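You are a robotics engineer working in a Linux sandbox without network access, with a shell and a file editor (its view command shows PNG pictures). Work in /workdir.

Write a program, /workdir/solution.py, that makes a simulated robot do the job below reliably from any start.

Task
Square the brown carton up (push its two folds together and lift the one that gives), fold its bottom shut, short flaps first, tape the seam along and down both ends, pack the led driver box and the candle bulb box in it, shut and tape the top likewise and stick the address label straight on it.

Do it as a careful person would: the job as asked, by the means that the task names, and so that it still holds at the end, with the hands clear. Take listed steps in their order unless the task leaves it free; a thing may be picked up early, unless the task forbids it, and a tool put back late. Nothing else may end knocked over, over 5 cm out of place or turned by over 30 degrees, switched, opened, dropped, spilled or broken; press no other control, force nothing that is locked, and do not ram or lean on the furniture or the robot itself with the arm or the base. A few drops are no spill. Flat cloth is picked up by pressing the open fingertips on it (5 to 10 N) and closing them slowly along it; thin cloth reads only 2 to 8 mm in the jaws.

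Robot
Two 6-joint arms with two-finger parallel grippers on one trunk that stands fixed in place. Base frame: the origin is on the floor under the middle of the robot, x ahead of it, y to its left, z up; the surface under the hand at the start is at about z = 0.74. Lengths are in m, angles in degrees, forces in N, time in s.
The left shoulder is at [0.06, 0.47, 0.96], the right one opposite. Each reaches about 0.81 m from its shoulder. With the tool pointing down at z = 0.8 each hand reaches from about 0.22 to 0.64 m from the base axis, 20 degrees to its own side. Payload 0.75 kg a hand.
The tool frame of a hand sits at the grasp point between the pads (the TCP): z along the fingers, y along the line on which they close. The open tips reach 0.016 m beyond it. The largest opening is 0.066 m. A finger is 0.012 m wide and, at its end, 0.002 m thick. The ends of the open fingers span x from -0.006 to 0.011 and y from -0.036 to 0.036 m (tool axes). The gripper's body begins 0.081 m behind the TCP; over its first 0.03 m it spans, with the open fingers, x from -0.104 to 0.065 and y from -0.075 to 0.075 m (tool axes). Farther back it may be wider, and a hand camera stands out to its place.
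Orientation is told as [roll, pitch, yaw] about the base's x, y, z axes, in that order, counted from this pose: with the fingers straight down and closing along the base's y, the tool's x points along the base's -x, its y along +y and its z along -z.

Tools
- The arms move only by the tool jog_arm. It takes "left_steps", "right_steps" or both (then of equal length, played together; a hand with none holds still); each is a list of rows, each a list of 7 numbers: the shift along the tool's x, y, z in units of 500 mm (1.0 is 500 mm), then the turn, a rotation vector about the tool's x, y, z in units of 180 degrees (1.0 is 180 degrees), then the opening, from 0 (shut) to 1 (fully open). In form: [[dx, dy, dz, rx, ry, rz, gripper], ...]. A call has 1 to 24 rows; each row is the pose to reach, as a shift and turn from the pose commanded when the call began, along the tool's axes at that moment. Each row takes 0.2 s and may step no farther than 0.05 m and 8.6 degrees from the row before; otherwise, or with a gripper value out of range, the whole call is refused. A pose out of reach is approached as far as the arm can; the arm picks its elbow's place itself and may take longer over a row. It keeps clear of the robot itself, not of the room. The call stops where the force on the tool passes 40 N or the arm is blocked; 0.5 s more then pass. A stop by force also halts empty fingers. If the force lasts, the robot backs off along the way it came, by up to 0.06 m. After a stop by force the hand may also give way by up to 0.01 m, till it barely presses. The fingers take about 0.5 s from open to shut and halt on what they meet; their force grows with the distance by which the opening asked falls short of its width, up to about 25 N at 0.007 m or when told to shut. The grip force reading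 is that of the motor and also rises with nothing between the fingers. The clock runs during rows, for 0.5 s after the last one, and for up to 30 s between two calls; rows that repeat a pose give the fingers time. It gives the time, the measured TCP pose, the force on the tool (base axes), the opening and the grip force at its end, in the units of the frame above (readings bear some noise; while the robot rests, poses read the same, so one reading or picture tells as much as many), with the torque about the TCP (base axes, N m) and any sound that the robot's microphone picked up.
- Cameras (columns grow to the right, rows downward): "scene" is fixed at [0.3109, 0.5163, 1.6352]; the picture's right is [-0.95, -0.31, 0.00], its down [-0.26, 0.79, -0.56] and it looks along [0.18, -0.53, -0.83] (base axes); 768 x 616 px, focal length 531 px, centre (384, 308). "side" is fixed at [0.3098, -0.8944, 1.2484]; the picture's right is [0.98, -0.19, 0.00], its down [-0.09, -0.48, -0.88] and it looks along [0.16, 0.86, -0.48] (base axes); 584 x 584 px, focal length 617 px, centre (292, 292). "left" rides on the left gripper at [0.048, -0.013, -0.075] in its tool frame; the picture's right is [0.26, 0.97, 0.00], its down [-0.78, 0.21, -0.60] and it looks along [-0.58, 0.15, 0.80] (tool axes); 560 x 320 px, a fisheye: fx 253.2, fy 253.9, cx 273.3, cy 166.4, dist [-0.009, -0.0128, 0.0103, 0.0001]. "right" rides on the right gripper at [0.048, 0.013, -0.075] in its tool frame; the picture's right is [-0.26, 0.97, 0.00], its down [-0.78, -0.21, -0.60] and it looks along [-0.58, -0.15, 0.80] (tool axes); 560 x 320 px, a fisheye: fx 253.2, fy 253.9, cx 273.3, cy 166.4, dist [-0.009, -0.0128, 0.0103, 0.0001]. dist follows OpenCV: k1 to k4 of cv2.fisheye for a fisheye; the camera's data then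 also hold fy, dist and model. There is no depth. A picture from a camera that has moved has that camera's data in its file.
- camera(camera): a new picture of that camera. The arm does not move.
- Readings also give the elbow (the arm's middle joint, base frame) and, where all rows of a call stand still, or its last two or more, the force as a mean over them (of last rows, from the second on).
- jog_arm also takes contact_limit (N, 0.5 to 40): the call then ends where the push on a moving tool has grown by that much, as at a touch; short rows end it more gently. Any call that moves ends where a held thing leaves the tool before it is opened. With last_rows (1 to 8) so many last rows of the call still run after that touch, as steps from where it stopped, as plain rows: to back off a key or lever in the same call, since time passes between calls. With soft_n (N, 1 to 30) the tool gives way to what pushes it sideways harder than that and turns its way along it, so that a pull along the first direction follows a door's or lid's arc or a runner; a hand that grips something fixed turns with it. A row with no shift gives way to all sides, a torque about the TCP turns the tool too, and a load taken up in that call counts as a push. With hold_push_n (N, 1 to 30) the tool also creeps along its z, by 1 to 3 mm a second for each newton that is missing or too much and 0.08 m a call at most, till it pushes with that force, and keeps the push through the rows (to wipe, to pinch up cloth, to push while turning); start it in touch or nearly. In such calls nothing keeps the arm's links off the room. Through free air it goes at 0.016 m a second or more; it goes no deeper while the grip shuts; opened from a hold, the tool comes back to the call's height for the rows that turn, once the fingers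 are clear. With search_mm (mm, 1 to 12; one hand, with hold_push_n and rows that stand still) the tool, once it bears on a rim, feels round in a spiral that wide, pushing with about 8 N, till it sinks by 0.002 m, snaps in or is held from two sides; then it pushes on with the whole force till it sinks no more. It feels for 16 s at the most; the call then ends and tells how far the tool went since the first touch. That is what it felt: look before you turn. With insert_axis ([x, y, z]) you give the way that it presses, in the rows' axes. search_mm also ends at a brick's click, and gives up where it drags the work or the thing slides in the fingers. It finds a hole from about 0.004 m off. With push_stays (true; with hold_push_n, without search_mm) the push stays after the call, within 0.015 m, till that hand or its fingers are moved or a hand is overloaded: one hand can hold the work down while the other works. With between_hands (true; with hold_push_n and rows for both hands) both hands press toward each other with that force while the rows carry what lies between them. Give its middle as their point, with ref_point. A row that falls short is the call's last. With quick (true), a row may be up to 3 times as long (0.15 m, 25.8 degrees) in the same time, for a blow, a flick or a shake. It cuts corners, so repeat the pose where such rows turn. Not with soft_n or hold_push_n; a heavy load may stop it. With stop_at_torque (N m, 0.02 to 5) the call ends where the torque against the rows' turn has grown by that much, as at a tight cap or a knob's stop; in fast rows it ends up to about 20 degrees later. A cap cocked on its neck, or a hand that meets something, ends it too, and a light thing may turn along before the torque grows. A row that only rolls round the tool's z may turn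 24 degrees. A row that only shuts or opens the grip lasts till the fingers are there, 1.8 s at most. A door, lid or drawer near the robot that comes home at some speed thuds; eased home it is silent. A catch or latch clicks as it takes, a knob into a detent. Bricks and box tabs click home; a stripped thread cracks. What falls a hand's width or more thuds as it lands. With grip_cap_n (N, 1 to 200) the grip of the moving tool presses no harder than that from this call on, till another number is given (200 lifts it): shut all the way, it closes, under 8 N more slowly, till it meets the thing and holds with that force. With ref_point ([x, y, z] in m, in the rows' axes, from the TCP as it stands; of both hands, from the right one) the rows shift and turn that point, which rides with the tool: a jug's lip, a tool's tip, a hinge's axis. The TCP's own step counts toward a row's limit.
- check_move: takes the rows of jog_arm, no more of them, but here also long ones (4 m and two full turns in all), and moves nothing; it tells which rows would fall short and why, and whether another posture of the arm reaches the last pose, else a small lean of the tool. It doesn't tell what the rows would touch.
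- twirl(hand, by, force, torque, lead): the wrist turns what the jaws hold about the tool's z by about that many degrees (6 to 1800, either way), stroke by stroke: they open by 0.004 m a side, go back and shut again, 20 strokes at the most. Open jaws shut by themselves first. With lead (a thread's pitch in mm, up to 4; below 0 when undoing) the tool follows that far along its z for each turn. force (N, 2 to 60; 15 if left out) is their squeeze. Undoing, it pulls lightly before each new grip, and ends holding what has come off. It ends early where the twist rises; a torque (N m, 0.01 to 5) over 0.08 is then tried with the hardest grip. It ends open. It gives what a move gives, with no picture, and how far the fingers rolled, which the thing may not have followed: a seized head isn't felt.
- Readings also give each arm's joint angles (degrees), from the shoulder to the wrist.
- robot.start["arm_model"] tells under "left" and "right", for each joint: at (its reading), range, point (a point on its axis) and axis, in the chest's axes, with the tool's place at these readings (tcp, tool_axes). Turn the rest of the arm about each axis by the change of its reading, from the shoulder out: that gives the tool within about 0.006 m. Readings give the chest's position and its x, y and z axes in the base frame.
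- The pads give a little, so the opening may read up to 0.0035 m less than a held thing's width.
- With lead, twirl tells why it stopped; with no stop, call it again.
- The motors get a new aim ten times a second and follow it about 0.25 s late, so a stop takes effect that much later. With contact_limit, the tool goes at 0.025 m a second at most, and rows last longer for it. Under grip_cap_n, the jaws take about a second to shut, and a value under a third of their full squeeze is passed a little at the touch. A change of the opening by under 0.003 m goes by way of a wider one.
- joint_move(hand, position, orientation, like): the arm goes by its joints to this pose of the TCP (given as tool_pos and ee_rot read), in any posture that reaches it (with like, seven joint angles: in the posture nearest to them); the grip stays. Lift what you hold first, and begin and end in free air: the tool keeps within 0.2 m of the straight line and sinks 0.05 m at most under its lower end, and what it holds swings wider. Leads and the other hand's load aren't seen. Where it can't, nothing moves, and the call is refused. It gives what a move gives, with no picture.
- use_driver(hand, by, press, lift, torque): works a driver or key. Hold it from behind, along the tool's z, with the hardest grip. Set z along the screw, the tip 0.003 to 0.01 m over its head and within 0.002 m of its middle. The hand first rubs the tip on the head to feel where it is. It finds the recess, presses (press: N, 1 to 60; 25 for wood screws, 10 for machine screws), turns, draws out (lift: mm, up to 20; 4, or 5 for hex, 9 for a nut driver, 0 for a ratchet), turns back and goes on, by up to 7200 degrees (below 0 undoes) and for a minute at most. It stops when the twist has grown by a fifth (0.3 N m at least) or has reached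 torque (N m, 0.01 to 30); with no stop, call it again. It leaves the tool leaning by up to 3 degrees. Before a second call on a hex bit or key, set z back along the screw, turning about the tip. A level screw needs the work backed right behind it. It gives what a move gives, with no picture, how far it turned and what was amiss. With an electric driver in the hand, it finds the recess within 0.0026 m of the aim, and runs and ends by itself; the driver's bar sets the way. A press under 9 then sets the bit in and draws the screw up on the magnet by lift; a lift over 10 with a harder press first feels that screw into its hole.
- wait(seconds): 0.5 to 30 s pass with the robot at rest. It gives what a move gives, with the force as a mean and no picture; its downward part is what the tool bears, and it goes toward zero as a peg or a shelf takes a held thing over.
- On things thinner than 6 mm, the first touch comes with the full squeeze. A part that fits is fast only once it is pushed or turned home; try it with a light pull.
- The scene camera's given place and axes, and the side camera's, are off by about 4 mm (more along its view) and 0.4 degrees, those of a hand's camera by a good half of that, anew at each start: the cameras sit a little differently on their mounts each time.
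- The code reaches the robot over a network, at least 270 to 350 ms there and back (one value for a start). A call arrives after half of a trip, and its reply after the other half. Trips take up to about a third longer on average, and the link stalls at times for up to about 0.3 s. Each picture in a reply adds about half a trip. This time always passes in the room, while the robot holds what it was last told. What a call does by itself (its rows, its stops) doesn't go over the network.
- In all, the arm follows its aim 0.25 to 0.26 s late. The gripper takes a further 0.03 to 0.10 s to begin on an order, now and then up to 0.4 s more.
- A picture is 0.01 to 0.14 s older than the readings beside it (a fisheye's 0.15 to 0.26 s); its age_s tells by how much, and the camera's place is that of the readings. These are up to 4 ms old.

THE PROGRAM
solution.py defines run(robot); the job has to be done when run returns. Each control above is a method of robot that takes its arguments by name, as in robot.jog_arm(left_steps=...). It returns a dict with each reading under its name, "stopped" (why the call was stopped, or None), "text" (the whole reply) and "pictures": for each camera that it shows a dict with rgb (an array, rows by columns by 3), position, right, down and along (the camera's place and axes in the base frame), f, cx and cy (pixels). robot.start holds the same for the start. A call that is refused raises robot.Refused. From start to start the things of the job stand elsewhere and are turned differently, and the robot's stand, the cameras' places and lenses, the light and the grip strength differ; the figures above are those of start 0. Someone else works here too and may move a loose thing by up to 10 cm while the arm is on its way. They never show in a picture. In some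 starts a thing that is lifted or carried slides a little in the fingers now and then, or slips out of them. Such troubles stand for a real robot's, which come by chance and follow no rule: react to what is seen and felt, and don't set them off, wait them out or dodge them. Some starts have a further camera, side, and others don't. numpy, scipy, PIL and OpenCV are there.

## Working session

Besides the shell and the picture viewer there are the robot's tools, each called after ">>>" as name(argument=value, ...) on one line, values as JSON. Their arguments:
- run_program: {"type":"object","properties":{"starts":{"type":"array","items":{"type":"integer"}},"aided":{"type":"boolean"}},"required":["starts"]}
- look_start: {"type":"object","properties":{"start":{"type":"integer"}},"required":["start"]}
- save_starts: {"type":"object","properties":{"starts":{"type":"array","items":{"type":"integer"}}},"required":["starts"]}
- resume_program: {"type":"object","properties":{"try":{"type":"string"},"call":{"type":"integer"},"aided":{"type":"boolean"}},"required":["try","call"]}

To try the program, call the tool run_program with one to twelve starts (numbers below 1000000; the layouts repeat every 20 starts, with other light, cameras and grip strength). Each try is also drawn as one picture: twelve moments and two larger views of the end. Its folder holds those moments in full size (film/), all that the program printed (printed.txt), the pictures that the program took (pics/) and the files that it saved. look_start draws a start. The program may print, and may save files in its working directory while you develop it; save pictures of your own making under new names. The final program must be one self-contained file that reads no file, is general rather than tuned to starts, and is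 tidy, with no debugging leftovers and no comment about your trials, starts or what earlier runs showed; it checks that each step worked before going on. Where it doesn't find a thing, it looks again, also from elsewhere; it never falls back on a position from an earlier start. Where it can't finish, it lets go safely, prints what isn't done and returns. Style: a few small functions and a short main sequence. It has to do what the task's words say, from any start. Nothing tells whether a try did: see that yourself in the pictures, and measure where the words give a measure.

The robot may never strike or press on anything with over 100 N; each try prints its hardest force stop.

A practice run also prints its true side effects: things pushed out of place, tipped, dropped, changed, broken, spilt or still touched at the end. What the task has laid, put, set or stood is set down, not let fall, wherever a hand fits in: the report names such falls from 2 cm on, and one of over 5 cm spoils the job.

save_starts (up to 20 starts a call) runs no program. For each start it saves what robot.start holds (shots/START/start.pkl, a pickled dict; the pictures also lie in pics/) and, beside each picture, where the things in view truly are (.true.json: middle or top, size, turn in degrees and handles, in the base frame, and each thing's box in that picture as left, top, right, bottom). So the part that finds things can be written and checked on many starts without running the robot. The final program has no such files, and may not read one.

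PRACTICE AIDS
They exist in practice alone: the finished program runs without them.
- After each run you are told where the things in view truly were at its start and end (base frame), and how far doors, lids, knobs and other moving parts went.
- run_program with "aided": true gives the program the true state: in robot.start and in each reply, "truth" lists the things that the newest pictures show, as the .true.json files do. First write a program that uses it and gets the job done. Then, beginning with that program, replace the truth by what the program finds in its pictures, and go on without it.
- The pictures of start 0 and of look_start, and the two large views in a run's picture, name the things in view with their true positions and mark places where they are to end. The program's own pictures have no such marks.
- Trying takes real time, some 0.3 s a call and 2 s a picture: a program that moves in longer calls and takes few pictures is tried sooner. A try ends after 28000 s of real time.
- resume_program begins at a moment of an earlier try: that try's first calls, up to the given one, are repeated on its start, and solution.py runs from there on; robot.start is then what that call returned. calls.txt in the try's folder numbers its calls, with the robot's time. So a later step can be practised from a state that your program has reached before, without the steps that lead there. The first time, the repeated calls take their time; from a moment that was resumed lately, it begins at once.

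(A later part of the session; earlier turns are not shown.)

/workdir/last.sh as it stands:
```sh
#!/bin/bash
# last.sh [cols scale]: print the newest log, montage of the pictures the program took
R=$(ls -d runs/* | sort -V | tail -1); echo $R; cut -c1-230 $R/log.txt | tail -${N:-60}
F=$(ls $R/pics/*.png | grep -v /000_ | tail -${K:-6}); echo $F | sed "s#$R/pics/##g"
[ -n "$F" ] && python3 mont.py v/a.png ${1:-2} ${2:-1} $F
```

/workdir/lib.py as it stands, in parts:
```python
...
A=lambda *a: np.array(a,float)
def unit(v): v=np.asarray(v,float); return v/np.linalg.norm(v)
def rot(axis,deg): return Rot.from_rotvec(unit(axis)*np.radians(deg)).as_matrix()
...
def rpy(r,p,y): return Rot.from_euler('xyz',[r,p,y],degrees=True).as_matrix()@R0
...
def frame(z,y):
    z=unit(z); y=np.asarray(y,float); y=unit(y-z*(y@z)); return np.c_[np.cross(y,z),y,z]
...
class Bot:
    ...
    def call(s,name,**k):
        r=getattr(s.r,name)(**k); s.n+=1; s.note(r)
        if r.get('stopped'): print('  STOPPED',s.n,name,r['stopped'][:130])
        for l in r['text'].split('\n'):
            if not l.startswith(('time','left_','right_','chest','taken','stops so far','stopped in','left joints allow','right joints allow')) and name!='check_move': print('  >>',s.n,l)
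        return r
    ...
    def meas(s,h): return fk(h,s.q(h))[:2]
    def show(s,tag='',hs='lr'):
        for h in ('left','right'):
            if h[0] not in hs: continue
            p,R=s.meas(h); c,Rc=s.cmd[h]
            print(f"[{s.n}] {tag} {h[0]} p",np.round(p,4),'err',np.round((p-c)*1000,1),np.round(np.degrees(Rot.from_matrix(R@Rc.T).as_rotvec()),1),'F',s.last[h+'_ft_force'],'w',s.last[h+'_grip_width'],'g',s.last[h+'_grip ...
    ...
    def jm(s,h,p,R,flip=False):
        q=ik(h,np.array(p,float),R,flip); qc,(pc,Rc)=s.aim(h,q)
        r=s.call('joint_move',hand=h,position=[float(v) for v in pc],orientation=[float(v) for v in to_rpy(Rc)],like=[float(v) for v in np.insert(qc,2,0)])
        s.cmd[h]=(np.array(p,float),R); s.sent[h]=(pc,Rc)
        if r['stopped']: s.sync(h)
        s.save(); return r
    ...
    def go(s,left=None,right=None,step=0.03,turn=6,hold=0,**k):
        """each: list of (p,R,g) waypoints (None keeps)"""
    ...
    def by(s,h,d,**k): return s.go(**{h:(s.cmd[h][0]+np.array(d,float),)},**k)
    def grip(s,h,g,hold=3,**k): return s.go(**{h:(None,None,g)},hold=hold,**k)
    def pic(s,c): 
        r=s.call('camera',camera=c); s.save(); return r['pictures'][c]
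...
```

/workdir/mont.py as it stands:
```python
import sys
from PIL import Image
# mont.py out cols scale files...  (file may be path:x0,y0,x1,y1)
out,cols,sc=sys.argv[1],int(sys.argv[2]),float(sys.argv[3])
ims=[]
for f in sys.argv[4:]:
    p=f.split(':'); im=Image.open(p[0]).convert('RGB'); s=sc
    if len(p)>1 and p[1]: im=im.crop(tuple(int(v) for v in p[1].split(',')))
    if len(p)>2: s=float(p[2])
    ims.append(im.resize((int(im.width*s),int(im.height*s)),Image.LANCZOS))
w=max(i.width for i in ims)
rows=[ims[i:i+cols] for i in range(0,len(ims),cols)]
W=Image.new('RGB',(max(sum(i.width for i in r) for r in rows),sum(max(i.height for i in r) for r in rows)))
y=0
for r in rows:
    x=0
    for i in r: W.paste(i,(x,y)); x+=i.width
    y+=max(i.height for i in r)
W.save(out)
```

View /workdir/runs/013_start10/film.png

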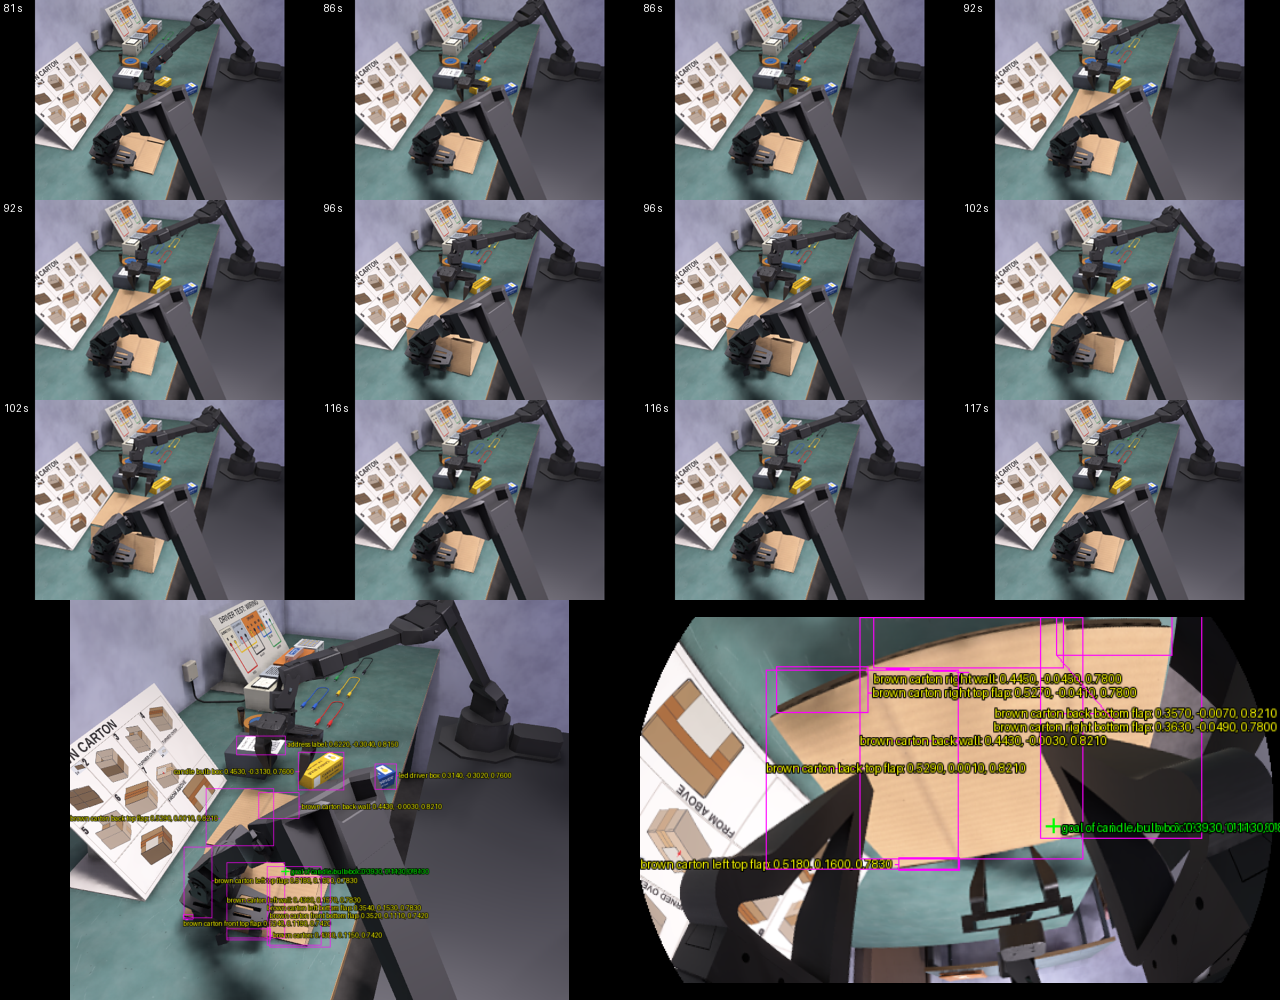

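```bash
cd /workdir && cat runs/012_start10/log.txt | cut -c1-220; cat runs/013_start10/log.txt | cut -c1-220; python3 -c "
import json
d=json.load(open('shots/10/pics/000_side.true.json'))
for t in d['things']:
    if 'carton' not in t['name']: print(t)
"; ls start0/pics
```

```text
[46] th3 r p [ 0.4484 -0.1298  0.7629] err [  9.1 -15.9  -3.7] [-1.3  0.3 -1. ] F [8.3, -0.1, -5.3] w 0.0659 g 0.1
     carton ([0.44, 0.118, 0.742], -89.0, 0) bb=0 bt=0 bw=178 fb=0 ft=0 lb=0 lt=0 lw=2 rb=-0 rt=-0
[47] th6 r p [ 0.4468 -0.1297  0.7697] err [  7.5 -16.4  -3.8] [-1.5  0.5 -0.8] F [5.1, -3.6, -5.5] w 0.0659 g 0.1
     carton ([0.441, 0.117, 0.744], -88.0, 1) bb=0 bt=0 bw=178 fb=0 ft=0 lb=0 lt=0 lw=2 rb=-0 rt=-0
[48] th10 r p [ 0.45   -0.1289  0.7797] err [ 10.7 -17.   -3.2] [-1.2 -0.  -0.5] F [0.1, -7.4, -5.8] w 0.0659 g 0.1
     carton ([0.442, 0.118, 0.747], -88.0, 3) bb=0 bt=0 bw=178 fb=0 ft=0 lb=0 lt=0 lw=2 rb=-0 rt=-0
[49] th15 r p [ 0.4466 -0.127   0.7919] err [  7.3 -11.9  -2.4] [-1.  -0.2 -0.4] F [9.1, 3.1, -4.6] w 0.0659 g 0.1
     carton ([0.438, 0.119, 0.75], -88.0, 5) bb=0 bt=0 bw=178 fb=0 ft=0 lb=0 lt=0 lw=2 rb=-0 rt=-0
[51] th25 r p [ 0.4505 -0.1226  0.8154] err [ 11.4 -16.   -1.1] [-0.7 -0.4 -0.6] F [1.1, -5.8, -4.0] w 0.0659 g 0.1
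     carton ([0.438, 0.121, 0.757], -88.0, 9) bb=0 bt=0 bw=178 fb=0 ft=0 lb=0 lt=0 lw=2 rb=-0 rt=-0 rw=2
[52] th40 r p [ 0.4601 -0.1127  0.8467] err [ 21.3 -26.5   0.5] [-1.2 -0.9 -0.6] F [0.3, -10.6, -2.2] w 0.0659 g 0.0
     carton ([0.439, 0.125, 0.766], -88.0, 14) bb=0 bt=0 bw=178 fb=0 ft=0 lb=0 lt=0 lw=2 rb=-0 rt=-0 rw=2
[53] th55 r p [ 0.473  -0.0997  0.8713] err [ 34.7 -41.4   1.2] [-2.  -1.5 -1.2] F [-8.2, -20.8, 5.1] w 0.0659 g 0.0
     carton ([0.443, 0.133, 0.773], -87.0, 19) bb=0 bt=0 bw=178 fb=0 ft=0 lb=0 lt=0 lw=2 rb=-0 rt=-0 rw=2
[55] th70 r p [ 0.4486 -0.0372  0.8872] err [ 10.9 -12.5   0.9] [-0.7 -0.3 -1.4] F [-8.9, -14.3, 1.4] w 0.0659 g 0.2
     carton ([0.439, 0.126, 0.742], -89.0, 0) bb=0 bt=0 bw=113 fb=1 ft=0 lb=0 lt=0 lw=67 rb=-0 rt=-0 rw=67
[56] th85 r p [ 0.4623 -0.013   0.8958] err [ 25.2 -25.2   1.8] [-1.3 -0.8 -1. ] F [-10.6, -19.1, 2.2] w 0.0659 g 0.0
     carton ([0.44, 0.125, 0.742], -89.0, 0) bb=0 bt=0 bw=102 fb=1 ft=0 lb=0 lt=0 lw=78 rb=-0 rt=-0 rw=78
Traceback (most recent call last):
  File "solution.py", line 6, in run
    exec(open('/workdir/exp.py').read(),globals()); main(robot)
                                                    ~~~~^^^^^^^
  File "<string>", line 8, in main
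  File "/workdir/lib.py", line 126, in go
    return s.rows(out,**k)
           ~~~~~~^^^^^^^^^
  File "/workdir/lib.py", line 103, in rows
    if q is None or (q<LO-1).any() or (q>HI+1).any(): raise ValueError(f'out of reach {h} {p} {q}')
                                                      ^^^^^^^^^^^^^^^^^^^^^^^^^^^^^^^^^^^^^^^^^^^^^
ValueError: out of reach right [0.4367 0.0375 0.8939] None

[59] 0.0 r p [ 0.4652 -0.0197  0.8955] err [ 2.8 -6.7 -0.7] [-0.7  0.3 -0.3] F [-2.2, -3.4, -3.3] w 0.0659 g 0.1
     carton ([0.438, 0.117, 0.742], -87.0, 0) bb=0 bt=0 bw=102 fb=1 ft=0 lb=0 lt=0 lw=78 rb=-0 rt=-0 rw=78
[60] 0.01 r p [ 0.4655 -0.0268  0.895 ] err [ 3.  -3.8 -1.1] [-0.5  0.  -0.2] F [13.9, 11.7, 0.7] w 0.0659 g 0.1
     carton ([0.438, 0.115, 0.742], -87.0, 0) bb=0 bt=0 bw=104 fb=1 ft=0 lb=0 lt=0 lw=76 rb=-0 rt=-0 rw=76
[61] 0.02 r p [ 0.4647 -0.0372  0.8961] err [ 2.  -4.3 -0.1] [-0.5  0.  -0.1] F [12.6, 10.5, -0.1] w 0.0659 g 0.0
     carton ([0.438, 0.115, 0.744], -87.0, 1) bb=0 bt=0 bw=110 fb=1 ft=0 lb=0 lt=0 lw=70 rb=-0 rt=-0 rw=70
[62] 0.04 r p [ 0.4647 -0.0562  0.8948] err [ 1.6 -3.3 -1.4] [-0.4 -0.   0. ] F [12.7, 10.0, -0.2] w 0.0659 g 0.1
     carton ([0.438, 0.115, 0.748], -88.0, 3) bb=0 bt=0 bw=120 fb=1 ft=0 lb=0 lt=0 lw=60 rb=-0 rt=-0 rw=60
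[63] 0.07 r p [ 0.4636 -0.0835  0.8956] err [ 0.  -0.6 -0.6] [-0.2  0.2  0.3] F [10.6, 7.9, -0.4] w 0.0659 g 0.0
     carton ([0.438, 0.115, 0.742], -87.0, 0) bb=0 bt=0 bw=147 fb=1 ft=0 lb=0 lt=0 lw=33 rb=-0 rt=-0 rw=33
     carton ([0.438, 0.115, 0.742], -87.0, 0) bb=0 bt=0 bw=147 fb=1 ft=0 lb=0 lt=0 lw=33 rb=-0 rt=-0 rw=33
{'name': 'led driver box', 'centre': [0.314, -0.302, 0.76], 'size': [0.135, 0.05, 0.04], 'yaw': 55.0, 'tilt': 0, 'foot_top_z': [0.74, 0.78], 'box': [216, 411, 275, 525]}
{'name': 'candle bulb box', 'centre': [0.453, -0.313, 0.76], 'size': [0.135, 0.05, 0.04], 'yaw': 69.0, 'tilt': 0, 'foot_top_z': [0.74, 0.78], 'box': [322, 378, 402, 481]}
{'name': 'address label', 'centre': [0.622, -0.304, 0.815], 'size': [0.076, 0.114, 0.0], 'yaw': -84.0, 'tilt': 0, 'foot_top_z': [0.814, 0.816], 'box': [408, 318, 515, 369]}
{'name': 'label feeder', 'centre': [0.648, -0.301, 0.777], 'size': [0.12, 0.118, 0.075], 'yaw': -84.0, 'tilt': 0, 'foot_top_z': [0.74, 0.815], 'box': [409, 308, 542, 419]}
000_left.json
000_left.png
000_right.json
000_right.png
000_scene.json
000_scene.png
000_side.json
000_side.png
```

```bash
cd /workdir && ls -t v | head -40; cat start0/pics/000_scene.json | head -c 600
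```

```text
a.png
b.png
m3.png
m2.png
m1.png
m0.png
{"position": [0.3109, 0.5163, 1.6352], "right": [-0.9494, -0.3142, 0.0], "down": [-0.2608, 0.788, -0.5577], "along": [0.1752, -0.5295, -0.83], "f": 531.4, "cx": 384.0, "cy": 308.0, "age_s": 0.103}
```

View /workdir/start0/pics/000_scene.png

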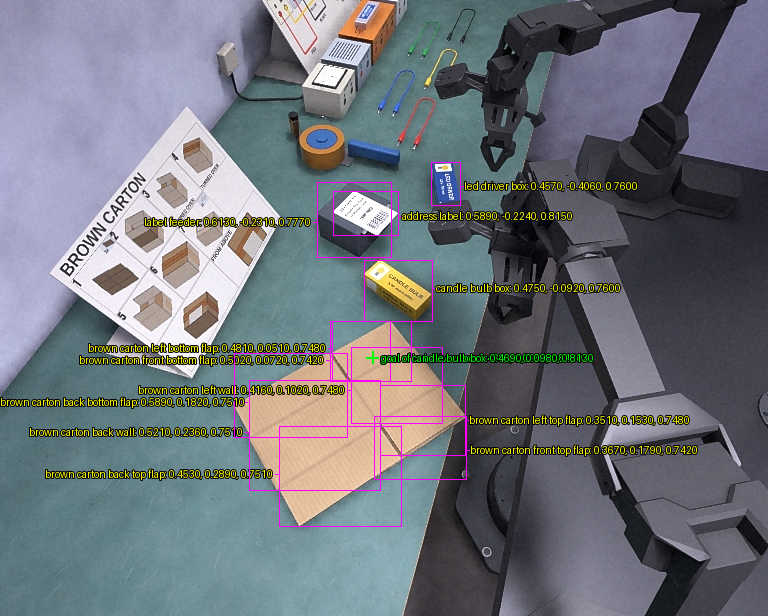

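```bash
cd /workdir && python3 -c "
import json,glob
for s in range(20):
    T={}
    for f in glob.glob(f'shots/{s}/pics/*.true.json'):
        for t in json.load(open(f))['things']: T[t['name']]=t
    g=[t for k,t in T.items() if 'tape' in k]
    print(s,[{k:v for k,v in t.items() if k not in('box','size','foot_top_z','tilt')} for t in g])
"; cat runs/005_start4/log.txt | head -20; ls runs/00*/pics | head -80
```

```text
0 []
1 []
2 []
3 [{'name': 'blue tape gun', 'centre': [0.615, -0.45, 0.769], 'yaw': -1.0, 'handles': [[0.521, -0.465, 0.769]]}]
4 [{'name': 'blue tape gun', 'centre': [0.613, -0.334, 0.769], 'yaw': 5.0, 'handles': [[0.521, -0.36, 0.769]]}]
5 []
6 []
7 []
8 []
9 []
10 []
11 []
12 []
13 []
14 []
15 []
16 []
17 []
18 []
19 []
runs/002_start4/pics:
000_left.json
000_left.png
000_right.json
000_right.png
000_scene.json
000_scene.png
000_side.json
000_side.png
005_right.json
005_right.png
009_right.json
009_right.png
010_scene.json
010_scene.png
011_side.json
011_side.png
013_right.json
013_right.png

runs/003_start11/pics:
000_left.json
000_left.png
000_right.json
000_right.png
000_scene.json
000_scene.png
000_side.json
000_side.png
013_side.json
013_side.png
015_left.json
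015_left.png
016_right.json
016_right.png
028_side.json
028_side.png
029_scene.json
029_scene.png

runs/004_start12/pics:
000_left.json
000_left.png
000_right.json
000_right.png
000_scene.json
000_scene.png
000_side.json
000_side.png
021_scene.json
021_scene.png
022_left.json
022_left.png
023_right.json
023_right.png
026_side.json
026_side.png
027_scene.json
027_scene.png

runs/005_start12/pics:
000_left.json
000_left.png
000_right.json
000_right.png
000_scene.json
000_scene.png
000_side.json
000_side.png

runs/005_start4/pics:
000_left.json
000_left.png
000_right.json
000_right.png
000_scene.json
000_scene.png
000_side.json
000_side.png
```

```bash
cd /workdir && python3 mont.py v/a.png 2 1.15 runs/002_start4/pics/005_right.png runs/002_start4/pics/009_right.png runs/002_start4/pics/013_right.png runs/002_start4/pics/011_side.png:200,180,584,400:1.6
```

```text
(no output)
```

View /workdir/v/a.png

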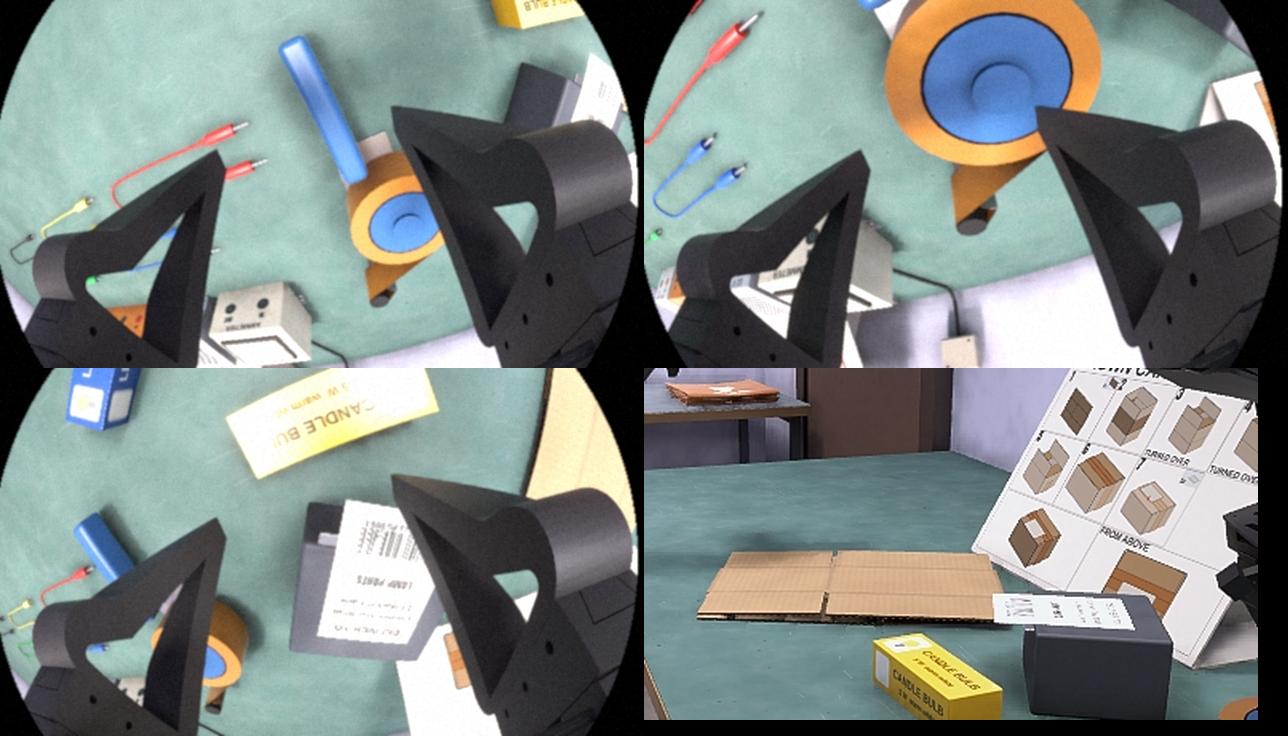

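```bash
cd /workdir && cat > exp.py <<'E'
def main(robot):
    b=Bot(robot,offs=OFFS[10])
    R=rpy(0,-15,0)
    b.jm('right',A(0.50,-0.52,0.93),R); b.pic('right')
    print({k:v for k,v in b.truth['blue tape gun'].items()})
    g=b.truth['blue tape gun']; c=A(*g['centre']); 
    # close-ups of the head
    R=rpy(0,-10,0)
    b.go(right=(c+A(0.06,-0.02,0.08),R)); b.pic('right')
    R=rpy(0,-35,0)
    b.go(right=(c+A(0.11,-0.02,0.07),R)); b.pic('right')
    b.go(right=(A(0.50,-0.52,0.93),rpy(0,-15,0)))
E
echo
```

```text
(no output)
```

>>> run_program(starts=[10], aided=true)

```text
start 10: the program ran to its end; ended at 2 s after 2 calls; force stops 0; side effects: none; picture: runs/014_start10/film.png
truly, at the start (base frame, m): brown carton middle [0.378, 0.083, 0.742], turned 9.0 degrees; led driver box middle [0.314, -0.302, 0.76], turned 55.0 degrees; brown carton inside top [0.385, 0.039, 0.813], turned 9.0 degrees; candle bulb box middle [0.453, -0.313, 0.76], turned 69.0 degrees; address label middle [0.622, -0.304, 0.815], turned -84.0 degrees; brown carton left bottom flap middle [0.362, -0.003, 0.748], turned to 0.0 degrees (shut 90.0, open 0.0); brown carton left wall middle [0.348, 0.078, 0.748], turned to 2.0 degrees (shut 90.0, open 0.0); brown carton front bottom flap middle [0.392, -0.002, 0.742], turned to 0.0 degrees (shut 90.0, open 0.0); brown carton left top flap middle [0.335, 0.16, 0.748], turned to 0.0 degrees (shut 90.0, open 0.0); brown carton front top flap middle [0.364, 0.168, 0.742], turned to 0.0 degrees (shut 90.0, open 0.0); label feeder middle [0.648, -0.301, 0.777], turned -84.0 degrees; brown carton back wall middle [0.516, 0.106, 0.751], turned to 178.0 degrees (shut 90.0, open 0.0); brown carton back bottom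 flap middle [0.53, 0.021, 0.751], turned to 0.0 degrees (shut 90.0, open 0.0); brown carton back top flap middle [0.502, 0.191, 0.751], turned to 0.0 degrees (shut 90.0, open 0.0); brown carton right bottom flap middle [0.559, 0.03, 0.744], turned to -0.0 degrees (shut 90.0, open 0.0); brown carton right top flap middle [0.532, 0.192, 0.744], turned to -0.0 degrees (shut 90.0, open 0.0)
truly, at the end (base frame, m): brown carton middle [0.378, 0.083, 0.742], turned 9.0 degrees; led driver box middle [0.314, -0.302, 0.76], turned 55.0 degrees; brown carton inside top [0.385, 0.039, 0.813], turned 9.0 degrees; candle bulb box middle [0.453, -0.313, 0.76], turned 69.0 degrees; address label middle [0.622, -0.304, 0.815], turned -84.0 degrees; red banana plug middle [0.519, -0.611, 0.746], turned 0.0 degrees; red banana plug middle [0.561, -0.611, 0.746], turned 0.0 degrees; blue tape gun middle [0.66, -0.474, 0.769], turned -3.0 degrees; red patch lead middle [0.54, -0.723, 0.742]; blue banana plug middle [0.609, -0.721, 0.746], turned 0.0 degrees; label feeder middle [0.648, -0.301, 0.777], turned -84.0 degrees; blue banana plug middle [0.651, -0.721, 0.746], turned 0.0 degrees; brown carton left bottom flap middle [0.362, -0.003, 0.748], turned to 0.0 degrees (shut 90.0, open 0.0); brown carton left wall middle [0.348, 0.078, 0.748], turned to 2.0 degrees (shut 90.0, open 0.0); brown carton front bottom flap middle [0.392, -0.002, 0.742], turned to 0.0 degrees (shut 90.0, open 0.0); brown carton left top flap middle [0.335, 0.16, 0.748], turned to 0.0 degrees (shut 90.0, open 0.0)
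truly, parts that move: brown carton left bottom flap turns from 90 (shut) to 0 (open) degrees: 0 at the start, 0 to 0 on the way, 0 at the end; brown carton left wall turns from 90 (shut) to 0 (open) degrees: 2 at the start, 2 to 2 on the way, 2 at the end; brown carton front bottom flap turns from 90 (shut) to 0 (open) degrees: 0 at the start, 0 to 0 on the way, 0 at the end; brown carton left top flap turns from 90 (shut) to 0 (open) degrees: 0 at the start, 0 to 0 on the way, 0 at the end; brown carton front top flap turns from 90 (shut) to 0 (open) degrees: 0 at the start, 0 to 0 on the way, 0 at the end; brown carton back wall turns from 90 (shut) to 0 (open) degrees: 178 at the start, 178 to 178 on the way, 178 at the end; brown carton back bottom flap turns from 90 (shut) to 0 (open) degrees: 0 at the start, 0 to 0 on the way, 0 at the end; brown carton back top flap turns from 90 (shut) to 0 (open) degrees: 0 at the start, 0 to 0 on the way, 0 at the end
```

```bash
cd /workdir && ./last.sh 2 1.1
```

```text
runs/014_start10
{'name': 'blue tape gun', 'centre': [0.66, -0.474, 0.769], 'size': [0.307, 0.125, 0.058], 'yaw': -3.0, 'tilt': 0, 'foot_top_z': [0.74, 0.798], 'handles': [[0.566, -0.487, 0.769]]}
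Traceback (most recent call last):
  File "solution.py", line 6, in run
    exec(open('/workdir/exp.py').read(),globals()); main(robot)
                                                    ~~~~^^^^^^^
  File "<string>", line 9, in main
  File "/workdir/lib.py", line 126, in go
    return s.rows(out,**k)
           ~~~~~~^^^^^^^^^
  File "/workdir/lib.py", line 103, in rows
    if q is None or (q<LO-1).any() or (q>HI+1).any(): raise ValueError(f'out of reach {h} {p} {q}')
                                                      ^^^^^^^^^^^^^^^^^^^^^^^^^^^^^^^^^^^^^^^^^^^^^
ValueError: out of reach right [ 0.72  -0.494  0.849] None

002_right.png
```

```bash
cd /workdir && cat >> lib.py <<'E'
def look(p,target,up=Z):
    """tool pose whose hand camera at about p looks at target"""
    a=unit(target-p); y=unit(np.cross(up,a)); 
    R=frame(a,y)
    return R
def gun(b,tag=''):
    g=[t for t in b.tr if 'tape' in t['name']]
    for t in g: print('   ',tag,{k:v for k,v in t.items() if k not in('box',)})
E
cat > exp.py <<'E'
def main(robot):
    b=Bot(robot,'/workdir/runs/014_start10/state_2.pkl')
    g=b.truth['blue tape gun']; a=g['yaw']+20; d=rot(Z,a)@X
    p=A(*g['handles'][0])+0.038*d-0.004*Z
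    R=rpy(0,-20,a)
    b.go(right=[(p-0.07*R[:,2],R,0.8),(p,)],hold=1); b.show('at','r'); b.pic('right')
    b.grip('right',0,hold=5); b.show('grip','r'); gun(b)
    b.by('right',0.02*Z,step=0.005); b.show('up','r'); gun(b)
    b.by('right',0.10*Z,step=0.015); b.show('up','r'); gun(b)
    b.call('wait',seconds=3); b.show('w','r'); gun(b)
    b.pic('right'); b.pic('side'); b.pic('scene')
E
echo
```

```text
(no output)
```

>>> resume_program(try="014_start10", call=2, aided=true)

```text
start 10: the program ran to its end; ended at 17 s after 9 calls; force stops 0; side effects: order gun is still touched; picture: runs/015_start10/film.png
truly, at the start (base frame, m): brown carton middle [0.378, 0.083, 0.742], turned 9.0 degrees; led driver box middle [0.314, -0.302, 0.76], turned 55.0 degrees; brown carton inside top [0.385, 0.039, 0.813], turned 9.0 degrees; candle bulb box middle [0.453, -0.313, 0.76], turned 69.0 degrees; address label middle [0.622, -0.304, 0.815], turned -84.0 degrees; brown carton left bottom flap middle [0.362, -0.003, 0.748], turned to 0.0 degrees (shut 90.0, open 0.0); brown carton left wall middle [0.348, 0.078, 0.748], turned to 2.0 degrees (shut 90.0, open 0.0); brown carton front bottom flap middle [0.392, -0.002, 0.742], turned to 0.0 degrees (shut 90.0, open 0.0); brown carton left top flap middle [0.335, 0.16, 0.748], turned to 0.0 degrees (shut 90.0, open 0.0); brown carton front top flap middle [0.364, 0.168, 0.742], turned to 0.0 degrees (shut 90.0, open 0.0); label feeder middle [0.648, -0.301, 0.777], turned -84.0 degrees; brown carton back wall middle [0.516, 0.106, 0.751], turned to 178.0 degrees (shut 90.0, open 0.0); brown carton back bottom flap middle [0.53, 0.021, 0.751], turned to 0.0 degrees (shut 90.0, open 0.0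); brown carton back top flap middle [0.502, 0.191, 0.751], turned to 0.0 degrees (shut 90.0, open 0.0); brown carton right bottom flap middle [0.559, 0.03, 0.744], turned to -0.0 degrees (shut 90.0, open 0.0); brown carton right top flap middle [0.532, 0.192, 0.744], turned to -0.0 degrees (shut 90.0, open 0.0)
truly, at the end (base frame, m): brown carton middle [0.378, 0.083, 0.742], turned 9.0 degrees; led driver box middle [0.314, -0.302, 0.76], turned 55.0 degrees; brown carton inside top [0.385, 0.039, 0.813], turned 9.0 degrees; candle bulb box middle [0.453, -0.313, 0.76], turned 69.0 degrees; address label middle [0.622, -0.304, 0.815], turned -84.0 degrees; blue tape gun middle [0.645, -0.439, 0.858], turned 18.0 degrees; red banana plug middle [0.561, -0.611, 0.746], turned 0.0 degrees; label feeder middle [0.648, -0.301, 0.777], turned -84.0 degrees; red banana plug middle [0.519, -0.611, 0.746], turned 0.0 degrees; blue banana plug middle [0.609, -0.721, 0.746], turned 0.0 degrees; blue banana plug middle [0.651, -0.721, 0.746], turned 0.0 degrees; red patch lead middle [0.54, -0.723, 0.742]; brown carton left bottom flap middle [0.362, -0.003, 0.748], turned to 0.0 degrees (shut 90.0, open 0.0); brown carton left wall middle [0.348, 0.078, 0.748], turned to 2.0 degrees (shut 90.0, open 0.0); brown carton front bottom flap middle [0.392, -0.002, 0.742], turned to 0.0 degrees (shut 90.0, open 0.0); brown carton left top flap middle [0.335, 0.16, 0.748], turned to 0.0 degrees (shut 90.0, open 0.0)
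truly, parts that move: brown carton left bottom flap turns from 90 (shut) to 0 (open) degrees: 0 at the start, 0 to 0 on the way, 0 at the end; brown carton left wall turns from 90 (shut) to 0 (open) degrees: 2 at the start, 2 to 2 on the way, 2 at the end; brown carton front bottom flap turns from 90 (shut) to 0 (open) degrees: 0 at the start, 0 to 0 on the way, 0 at the end; brown carton left top flap turns from 90 (shut) to 0 (open) degrees: 0 at the start, 0 to 0 on the way, 0 at the end; brown carton front top flap turns from 90 (shut) to 0 (open) degrees: 0 at the start, 0 to 0 on the way, 0 at the end; brown carton back wall turns from 90 (shut) to 0 (open) degrees: 178 at the start, 178 to 178 on the way, 178 at the end; brown carton back bottom flap turns from 90 (shut) to 0 (open) degrees: 0 at the start, 0 to 0 on the way, 0 at the end; brown carton back top flap turns from 90 (shut) to 0 (open) degrees: 0 at the start, 0 to 0 on the way, 0 at the end
```

```bash
cd /workdir && K=4 ./last.sh 2 0.9
```

```text
runs/015_start10
[3] at r p [ 0.6047 -0.4783  0.7679] err [ 2.4 -2.5  2.9] [-0.1 -0.5  0.2] F [-6.5, 0.6, 3.2] w 0.0534 g 0.1
[5] grip r p [ 0.6071 -0.4789  0.769 ] err [ 4.7 -3.   4. ] [-0.1 -0.6 -0.4] F [-9.2, 0.1, 2.5] w 0.0218 g 23.2
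     {'name': 'blue tape gun', 'centre': [0.654, -0.444, 0.769], 'size': [0.307, 0.125, 0.058], 'yaw': 17.0, 'tilt': 1, 'foot_top_z': [0.74, 0.799], 'handles': [[0.569, -0.488, 0.769]]}
[6] up r p [ 0.6035 -0.4765  0.782 ] err [ 1.2 -0.7 -3. ] [-0.1  0.4  0.2] F [9.9, -0.9, -8.8] w 0.0218 g 23.1
     {'name': 'blue tape gun', 'centre': [0.65, -0.441, 0.779], 'size': [0.307, 0.125, 0.058], 'yaw': 17.0, 'tilt': 4, 'foot_top_z': [0.738, 0.819], 'handles': [[0.566, -0.485, 0.785]]}
[7] up r p [ 0.5999 -0.4745  0.8763] err [-2.5  1.4 -8.7] [-0.3  1.4  0.6] F [1.6, -0.2, -10.1] w 0.0218 g 23.0
     {'name': 'blue tape gun', 'centre': [0.644, -0.439, 0.855], 'size': [0.307, 0.125, 0.058], 'yaw': 18.0, 'tilt': 23, 'foot_top_z': [0.767, 0.942], 'handles': [[0.568, -0.481, 0.892]]}
[8] w r p [ 0.6003 -0.4747  0.8782] err [-2.   1.2 -6.8] [-0.3  1.3  0.6] F [2.8, -0.3, -9.6] w 0.0218 g 22.8
     {'name': 'blue tape gun', 'centre': [0.645, -0.439, 0.857], 'size': [0.307, 0.125, 0.058], 'yaw': 18.0, 'tilt': 23, 'foot_top_z': [0.769, 0.944], 'handles': [[0.568, -0.481, 0.893]]}
004_right.png 011_right.png 012_side.png 013_scene.png
```

View /workdir/v/a.png

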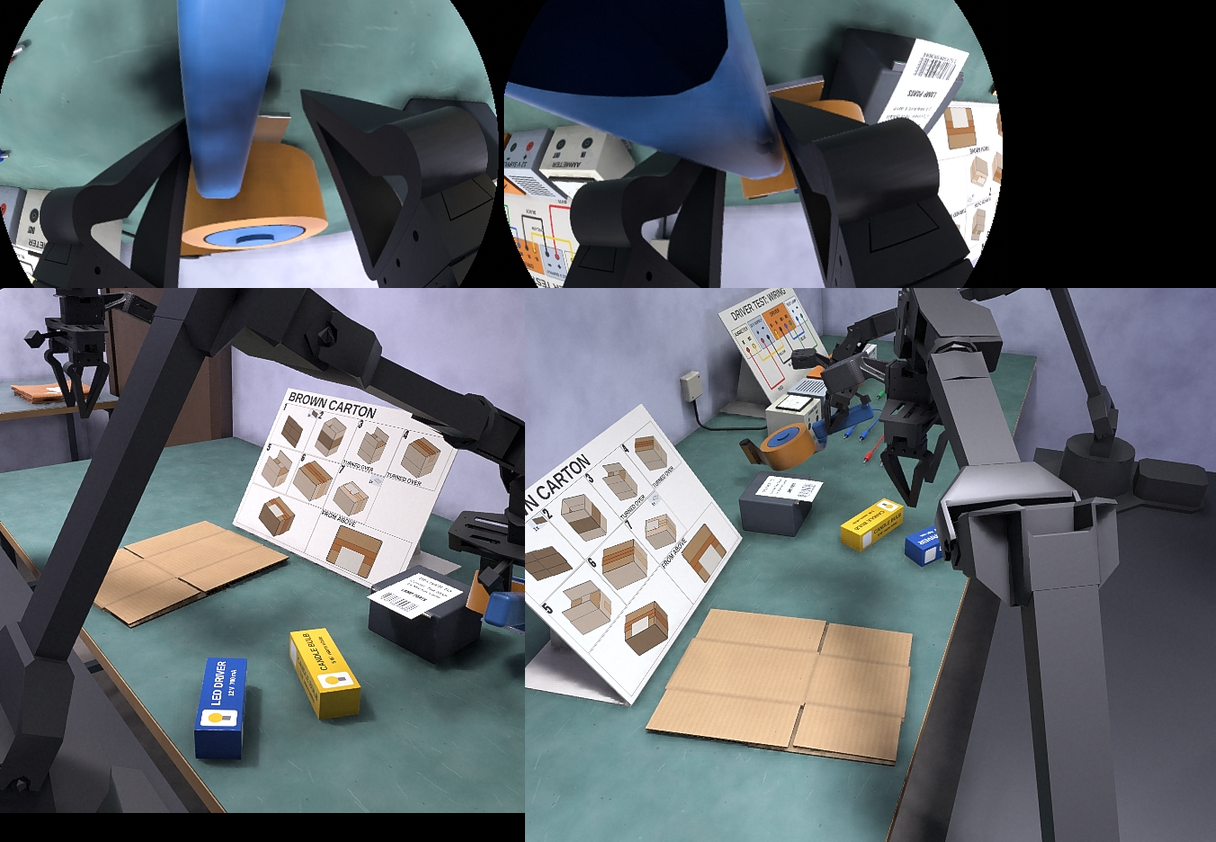

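```bash
cd /workdir && cat >> lib.py <<'E'
def campose(b,h):
    p,R=b.meas(h); s=1 if h=='left' else -1
    M=np.c_[[0.2588*s,0.9659,0],[-0.776,0.208*s,-0.596],[-0.576,0.154*s,0.803]]
    U,_,V=np.linalg.svd(M); M=U@V
    return p+R@A(0.048,-0.0127*s,-0.075),R@M
def handlook(h,c,target,roll=0):
    """tool pose with the hand camera at c, seeing target a little above the fingers"""
    a=unit(target-c); y=unit(np.cross(Z,a)); R=frame(a,y); R=rot(a,roll)@R
    R=R@rot(Y,20)
    return c-R@A(0.048,0,-0.075),R
E
cat > exp.py <<'E'
def main(robot):
    b=Bot(robot,'/workdir/runs/015_start10/state_13.pkl')
    p,R=b.meas('right'); g=b.truth['blue tape gun']
    G=rot(Z,g['yaw'])@rot(Y,g['tilt']); c=A(*g['centre'])
    b.mem['G']=R.T@G; b.mem['c']=R.T@(c-p); print(b.mem)
    def tool(head,G):
        R=G@b.mem['G'].T; return head-G@A(0.142,-0.035,0)-R@b.mem['c'],R
    b.by('right',0.08*Z)
    head=A(0.50,0.0,0.93)
    G=rot(Z,60)
    b.go(right=tool(head,G),step=0.03); b.show('there','r')
    for c in (head+A(-0.03,0.02,0.14),head+A(0.07,0.11,0.03),head+A(-0.10,0.08,0.02)):
        try:
            b.jm('left',*handlook('left',c,head))
        except Exception as e: print(e); continue
        b.pic('left'); gun(b); print(campose(b,'left'))
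    b.pic('side')
E
echo
```

```text
(no output)
```

>>> resume_program(try="015_start10", call=13, aided=true)

```text
refused: call: 1 to 11 in that try
```

```bash
cd /workdir && K=4 ./last.sh 2 1
```

```text
runs/015_start10
[3] at r p [ 0.6047 -0.4783  0.7679] err [ 2.4 -2.5  2.9] [-0.1 -0.5  0.2] F [-6.5, 0.6, 3.2] w 0.0534 g 0.1
[5] grip r p [ 0.6071 -0.4789  0.769 ] err [ 4.7 -3.   4. ] [-0.1 -0.6 -0.4] F [-9.2, 0.1, 2.5] w 0.0218 g 23.2
     {'name': 'blue tape gun', 'centre': [0.654, -0.444, 0.769], 'size': [0.307, 0.125, 0.058], 'yaw': 17.0, 'tilt': 1, 'foot_top_z': [0.74, 0.799], 'handles': [[0.569, -0.488, 0.769]]}
[6] up r p [ 0.6035 -0.4765  0.782 ] err [ 1.2 -0.7 -3. ] [-0.1  0.4  0.2] F [9.9, -0.9, -8.8] w 0.0218 g 23.1
     {'name': 'blue tape gun', 'centre': [0.65, -0.441, 0.779], 'size': [0.307, 0.125, 0.058], 'yaw': 17.0, 'tilt': 4, 'foot_top_z': [0.738, 0.819], 'handles': [[0.566, -0.485, 0.785]]}
[7] up r p [ 0.5999 -0.4745  0.8763] err [-2.5  1.4 -8.7] [-0.3  1.4  0.6] F [1.6, -0.2, -10.1] w 0.0218 g 23.0
     {'name': 'blue tape gun', 'centre': [0.644, -0.439, 0.855], 'size': [0.307, 0.125, 0.058], 'yaw': 18.0, 'tilt': 23, 'foot_top_z': [0.767, 0.942], 'handles': [[0.568, -0.481, 0.892]]}
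[8] w r p [ 0.6003 -0.4747  0.8782] err [-2.   1.2 -6.8] [-0.3  1.3  0.6] F [2.8, -0.3, -9.6] w 0.0218 g 22.8
     {'name': 'blue tape gun', 'centre': [0.645, -0.439, 0.857], 'size': [0.307, 0.125, 0.058], 'yaw': 18.0, 'tilt': 23, 'foot_top_z': [0.769, 0.944], 'handles': [[0.568, -0.481, 0.893]]}
004_right.png 011_right.png 012_side.png 013_scene.png
```

View /workdir/v/a.png

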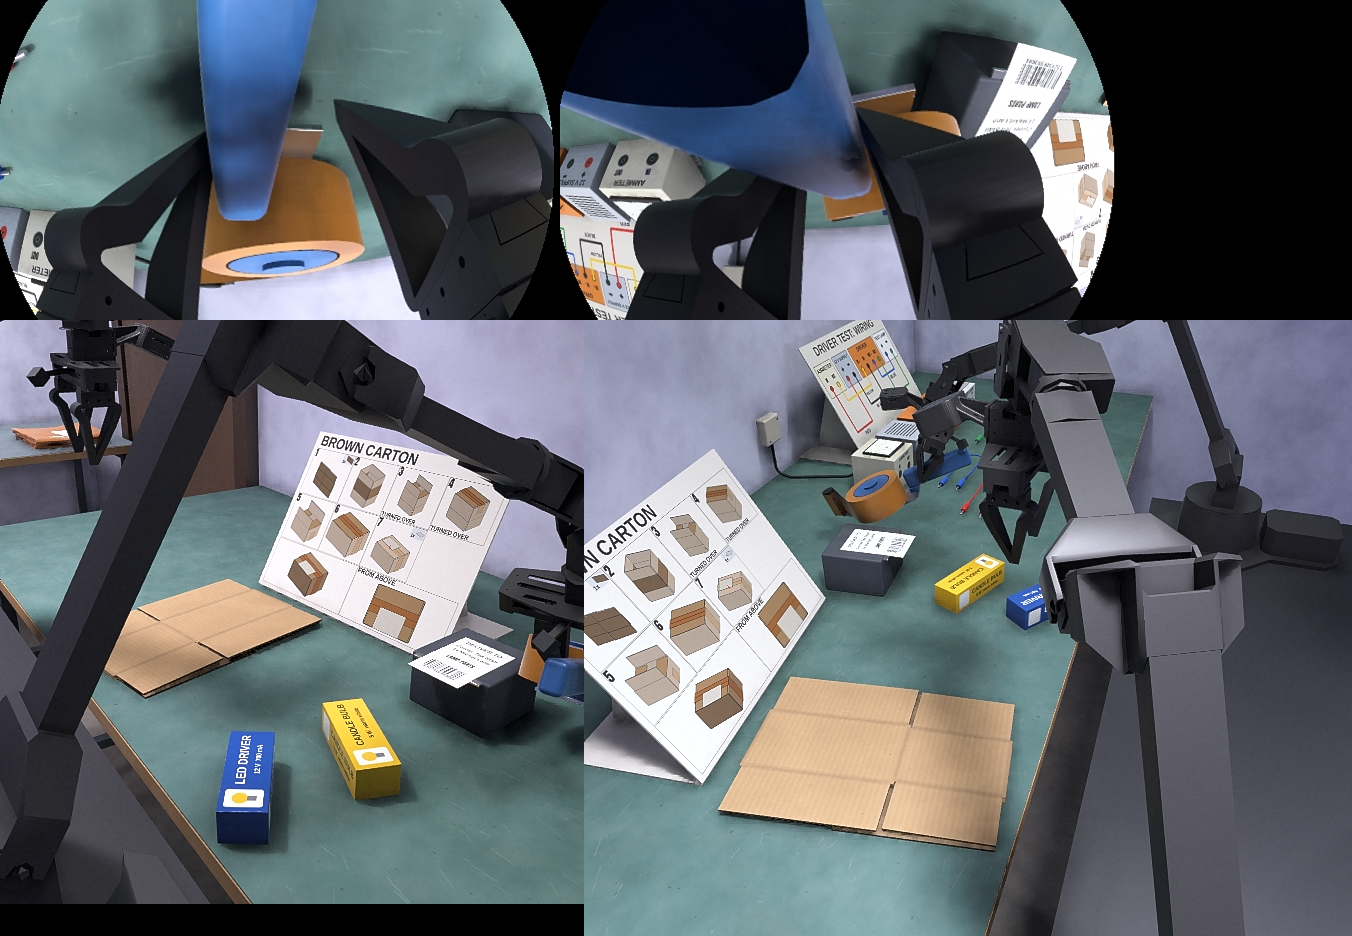

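```bash
cd /workdir && sed -i 's/state_13/state_11/' exp.py && ls runs/015_start10/*.pkl
```

```text
runs/015_start10/state_10.pkl
runs/015_start10/state_11.pkl
runs/015_start10/state_3.pkl
runs/015_start10/state_4.pkl
runs/015_start10/state_5.pkl
runs/015_start10/state_6.pkl
runs/015_start10/state_7.pkl
runs/015_start10/state_9.pkl
```

>>> resume_program(try="015_start10", call=11, aided=true)

```text
start 10: the program ran to its end; ended at 26 s after 5 calls; force stops 0; side effects: order gun is still touched; picture: runs/016_start10/film.png
truly, at the start (base frame, m): brown carton middle [0.378, 0.083, 0.742], turned 9.0 degrees; led driver box middle [0.314, -0.302, 0.76], turned 55.0 degrees; brown carton inside top [0.385, 0.039, 0.813], turned 9.0 degrees; candle bulb box middle [0.453, -0.313, 0.76], turned 69.0 degrees; address label middle [0.622, -0.304, 0.815], turned -84.0 degrees; brown carton left bottom flap middle [0.362, -0.003, 0.748], turned to 0.0 degrees (shut 90.0, open 0.0); brown carton left wall middle [0.348, 0.078, 0.748], turned to 2.0 degrees (shut 90.0, open 0.0); brown carton front bottom flap middle [0.392, -0.002, 0.742], turned to 0.0 degrees (shut 90.0, open 0.0); brown carton left top flap middle [0.335, 0.16, 0.748], turned to 0.0 degrees (shut 90.0, open 0.0); brown carton front top flap middle [0.364, 0.168, 0.742], turned to 0.0 degrees (shut 90.0, open 0.0); label feeder middle [0.648, -0.301, 0.777], turned -84.0 degrees; brown carton back wall middle [0.516, 0.106, 0.751], turned to 178.0 degrees (shut 90.0, open 0.0); brown carton back bottom flap middle [0.53, 0.021, 0.751], turned to 0.0 degrees (shut 90.0, open 0.0); brown carton back top flap middle [0.502, 0.191, 0.751], turned to 0.0 degrees (shut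 90.0, open 0.0); brown carton right bottom flap middle [0.559, 0.03, 0.744], turned to -0.0 degrees (shut 90.0, open 0.0); brown carton right top flap middle [0.532, 0.192, 0.744], turned to -0.0 degrees (shut 90.0, open 0.0)
truly, at the end (base frame, m): brown carton middle [0.378, 0.083, 0.742], turned 9.0 degrees; led driver box middle [0.314, -0.302, 0.76], turned 55.0 degrees; brown carton inside top [0.385, 0.039, 0.813], turned 9.0 degrees; candle bulb box middle [0.453, -0.313, 0.76], turned 69.0 degrees; address label middle [0.622, -0.304, 0.815], turned -84.0 degrees; blue tape gun middle [0.395, -0.105, 0.909], turned 60.0 degrees; brown carton back bottom flap middle [0.53, 0.021, 0.751], turned to 0.0 degrees (shut 90.0, open 0.0); brown carton back wall middle [0.516, 0.106, 0.751], turned to 178.0 degrees (shut 90.0, open 0.0); brown carton right bottom flap middle [0.559, 0.03, 0.744], turned to -0.0 degrees (shut 90.0, open 0.0); brown carton front bottom flap middle [0.392, -0.002, 0.742], turned to 0.0 degrees (shut 90.0, open 0.0); brown carton left bottom flap middle [0.362, -0.003, 0.748], turned to 0.0 degrees (shut 90.0, open 0.0); brown carton left wall middle [0.348, 0.078, 0.748], turned to 2.0 degrees (shut 90.0, open 0.0); brown carton back top flap middle [0.502, 0.191, 0.751], turned to 0.0 degrees (shut 90.0, open 0.0); brown carton right top flap middle [0.532, 0.192, 0.744], turned to -0.0 degrees (shut 90.0, open 0.0); brown carton front top flap middle [0.364, 0.168, 0.742], turned to 0.0 degrees (shut 90.0, open 0.0); brown carton left top flap middle [0.335, 0.16, 0.748], turned to 0.0 degrees (shut 90.0, open 0.0)
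truly, parts that move: brown carton left bottom flap turns from 90 (shut) to 0 (open) degrees: 0 at the start, 0 to 0 on the way, 0 at the end; brown carton left wall turns from 90 (shut) to 0 (open) degrees: 2 at the start, 2 to 2 on the way, 2 at the end; brown carton front bottom flap turns from 90 (shut) to 0 (open) degrees: 0 at the start, 0 to 0 on the way, 0 at the end; brown carton left top flap turns from 90 (shut) to 0 (open) degrees: 0 at the start, 0 to 0 on the way, 0 at the end; brown carton front top flap turns from 90 (shut) to 0 (open) degrees: 0 at the start, 0 to 0 on the way, 0 at the end; brown carton back wall turns from 90 (shut) to 0 (open) degrees: 178 at the start, 178 to 178 on the way, 178 at the end; brown carton back bottom flap turns from 90 (shut) to 0 (open) degrees: 0 at the start, 0 to 0 on the way, 0 at the end; brown carton back top flap turns from 90 (shut) to 0 (open) degrees: 0 at the start, 0 to 0 on the way, 0 at the end
```

```bash
cd /workdir && K=4 ./last.sh 2 1
```

```text
runs/016_start10
{'G': array([[-0.746 ,  0.0082, -0.6659],
       [ 0.0068,  1.    ,  0.0046],
       [ 0.666 , -0.0011, -0.746 ]]), 'c': array([-0.0434,  0.0204,  0.0379])}
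[13] there r p [ 0.3821 -0.1656  0.9213] err [-5.  -0.1 -7.9] [-1.1  0.2  0.9] F [0.2, -0.6, -0.2] w 0.0218 g 22.8
unsupported operand type(s) for -: 'NoneType' and 'float'
unsupported operand type(s) for -: 'NoneType' and 'float'
     {'name': 'blue tape gun', 'centre': [0.395, -0.104, 0.909], 'size': [0.307, 0.125, 0.058], 'yaw': 60.0, 'tilt': 5, 'foot_top_z': [0.866, 0.951], 'handles': [[0.364, -0.194, 0.917]]}
(array([0.3912, 0.0703, 0.9474]), array([[ 0.508 ,  0.0169,  0.8612],
       [ 0.8303,  0.2565, -0.4948],
       [-0.2293,  0.9664,  0.1163]]))
014_scene.png 019_left.png 020_side.png
```

```bash
cd /workdir && python3 mont.py v/a.png 2 1 runs/016_start10/pics/019_left.png::1.3 runs/016_start10/pics/020_side.png:100,100,584,450:1.2; cat runs/016_start10/calls.txt
```

```text
1 1.7 s joint_move
2 2.1 s camera
3 5.0 s jog_arm
4 5.3 s camera
5 7.7 s jog_arm
6 9.4 s jog_arm
7 11.8 s jog_arm
8 15.6 s wait
9 16.0 s camera
10 16.5 s camera
11 17.1 s camera
12 18.7 s jog_arm
13 22.1 s jog_arm
14 25.1 s joint_move
15 25.4 s camera
16 25.9 s camera
```

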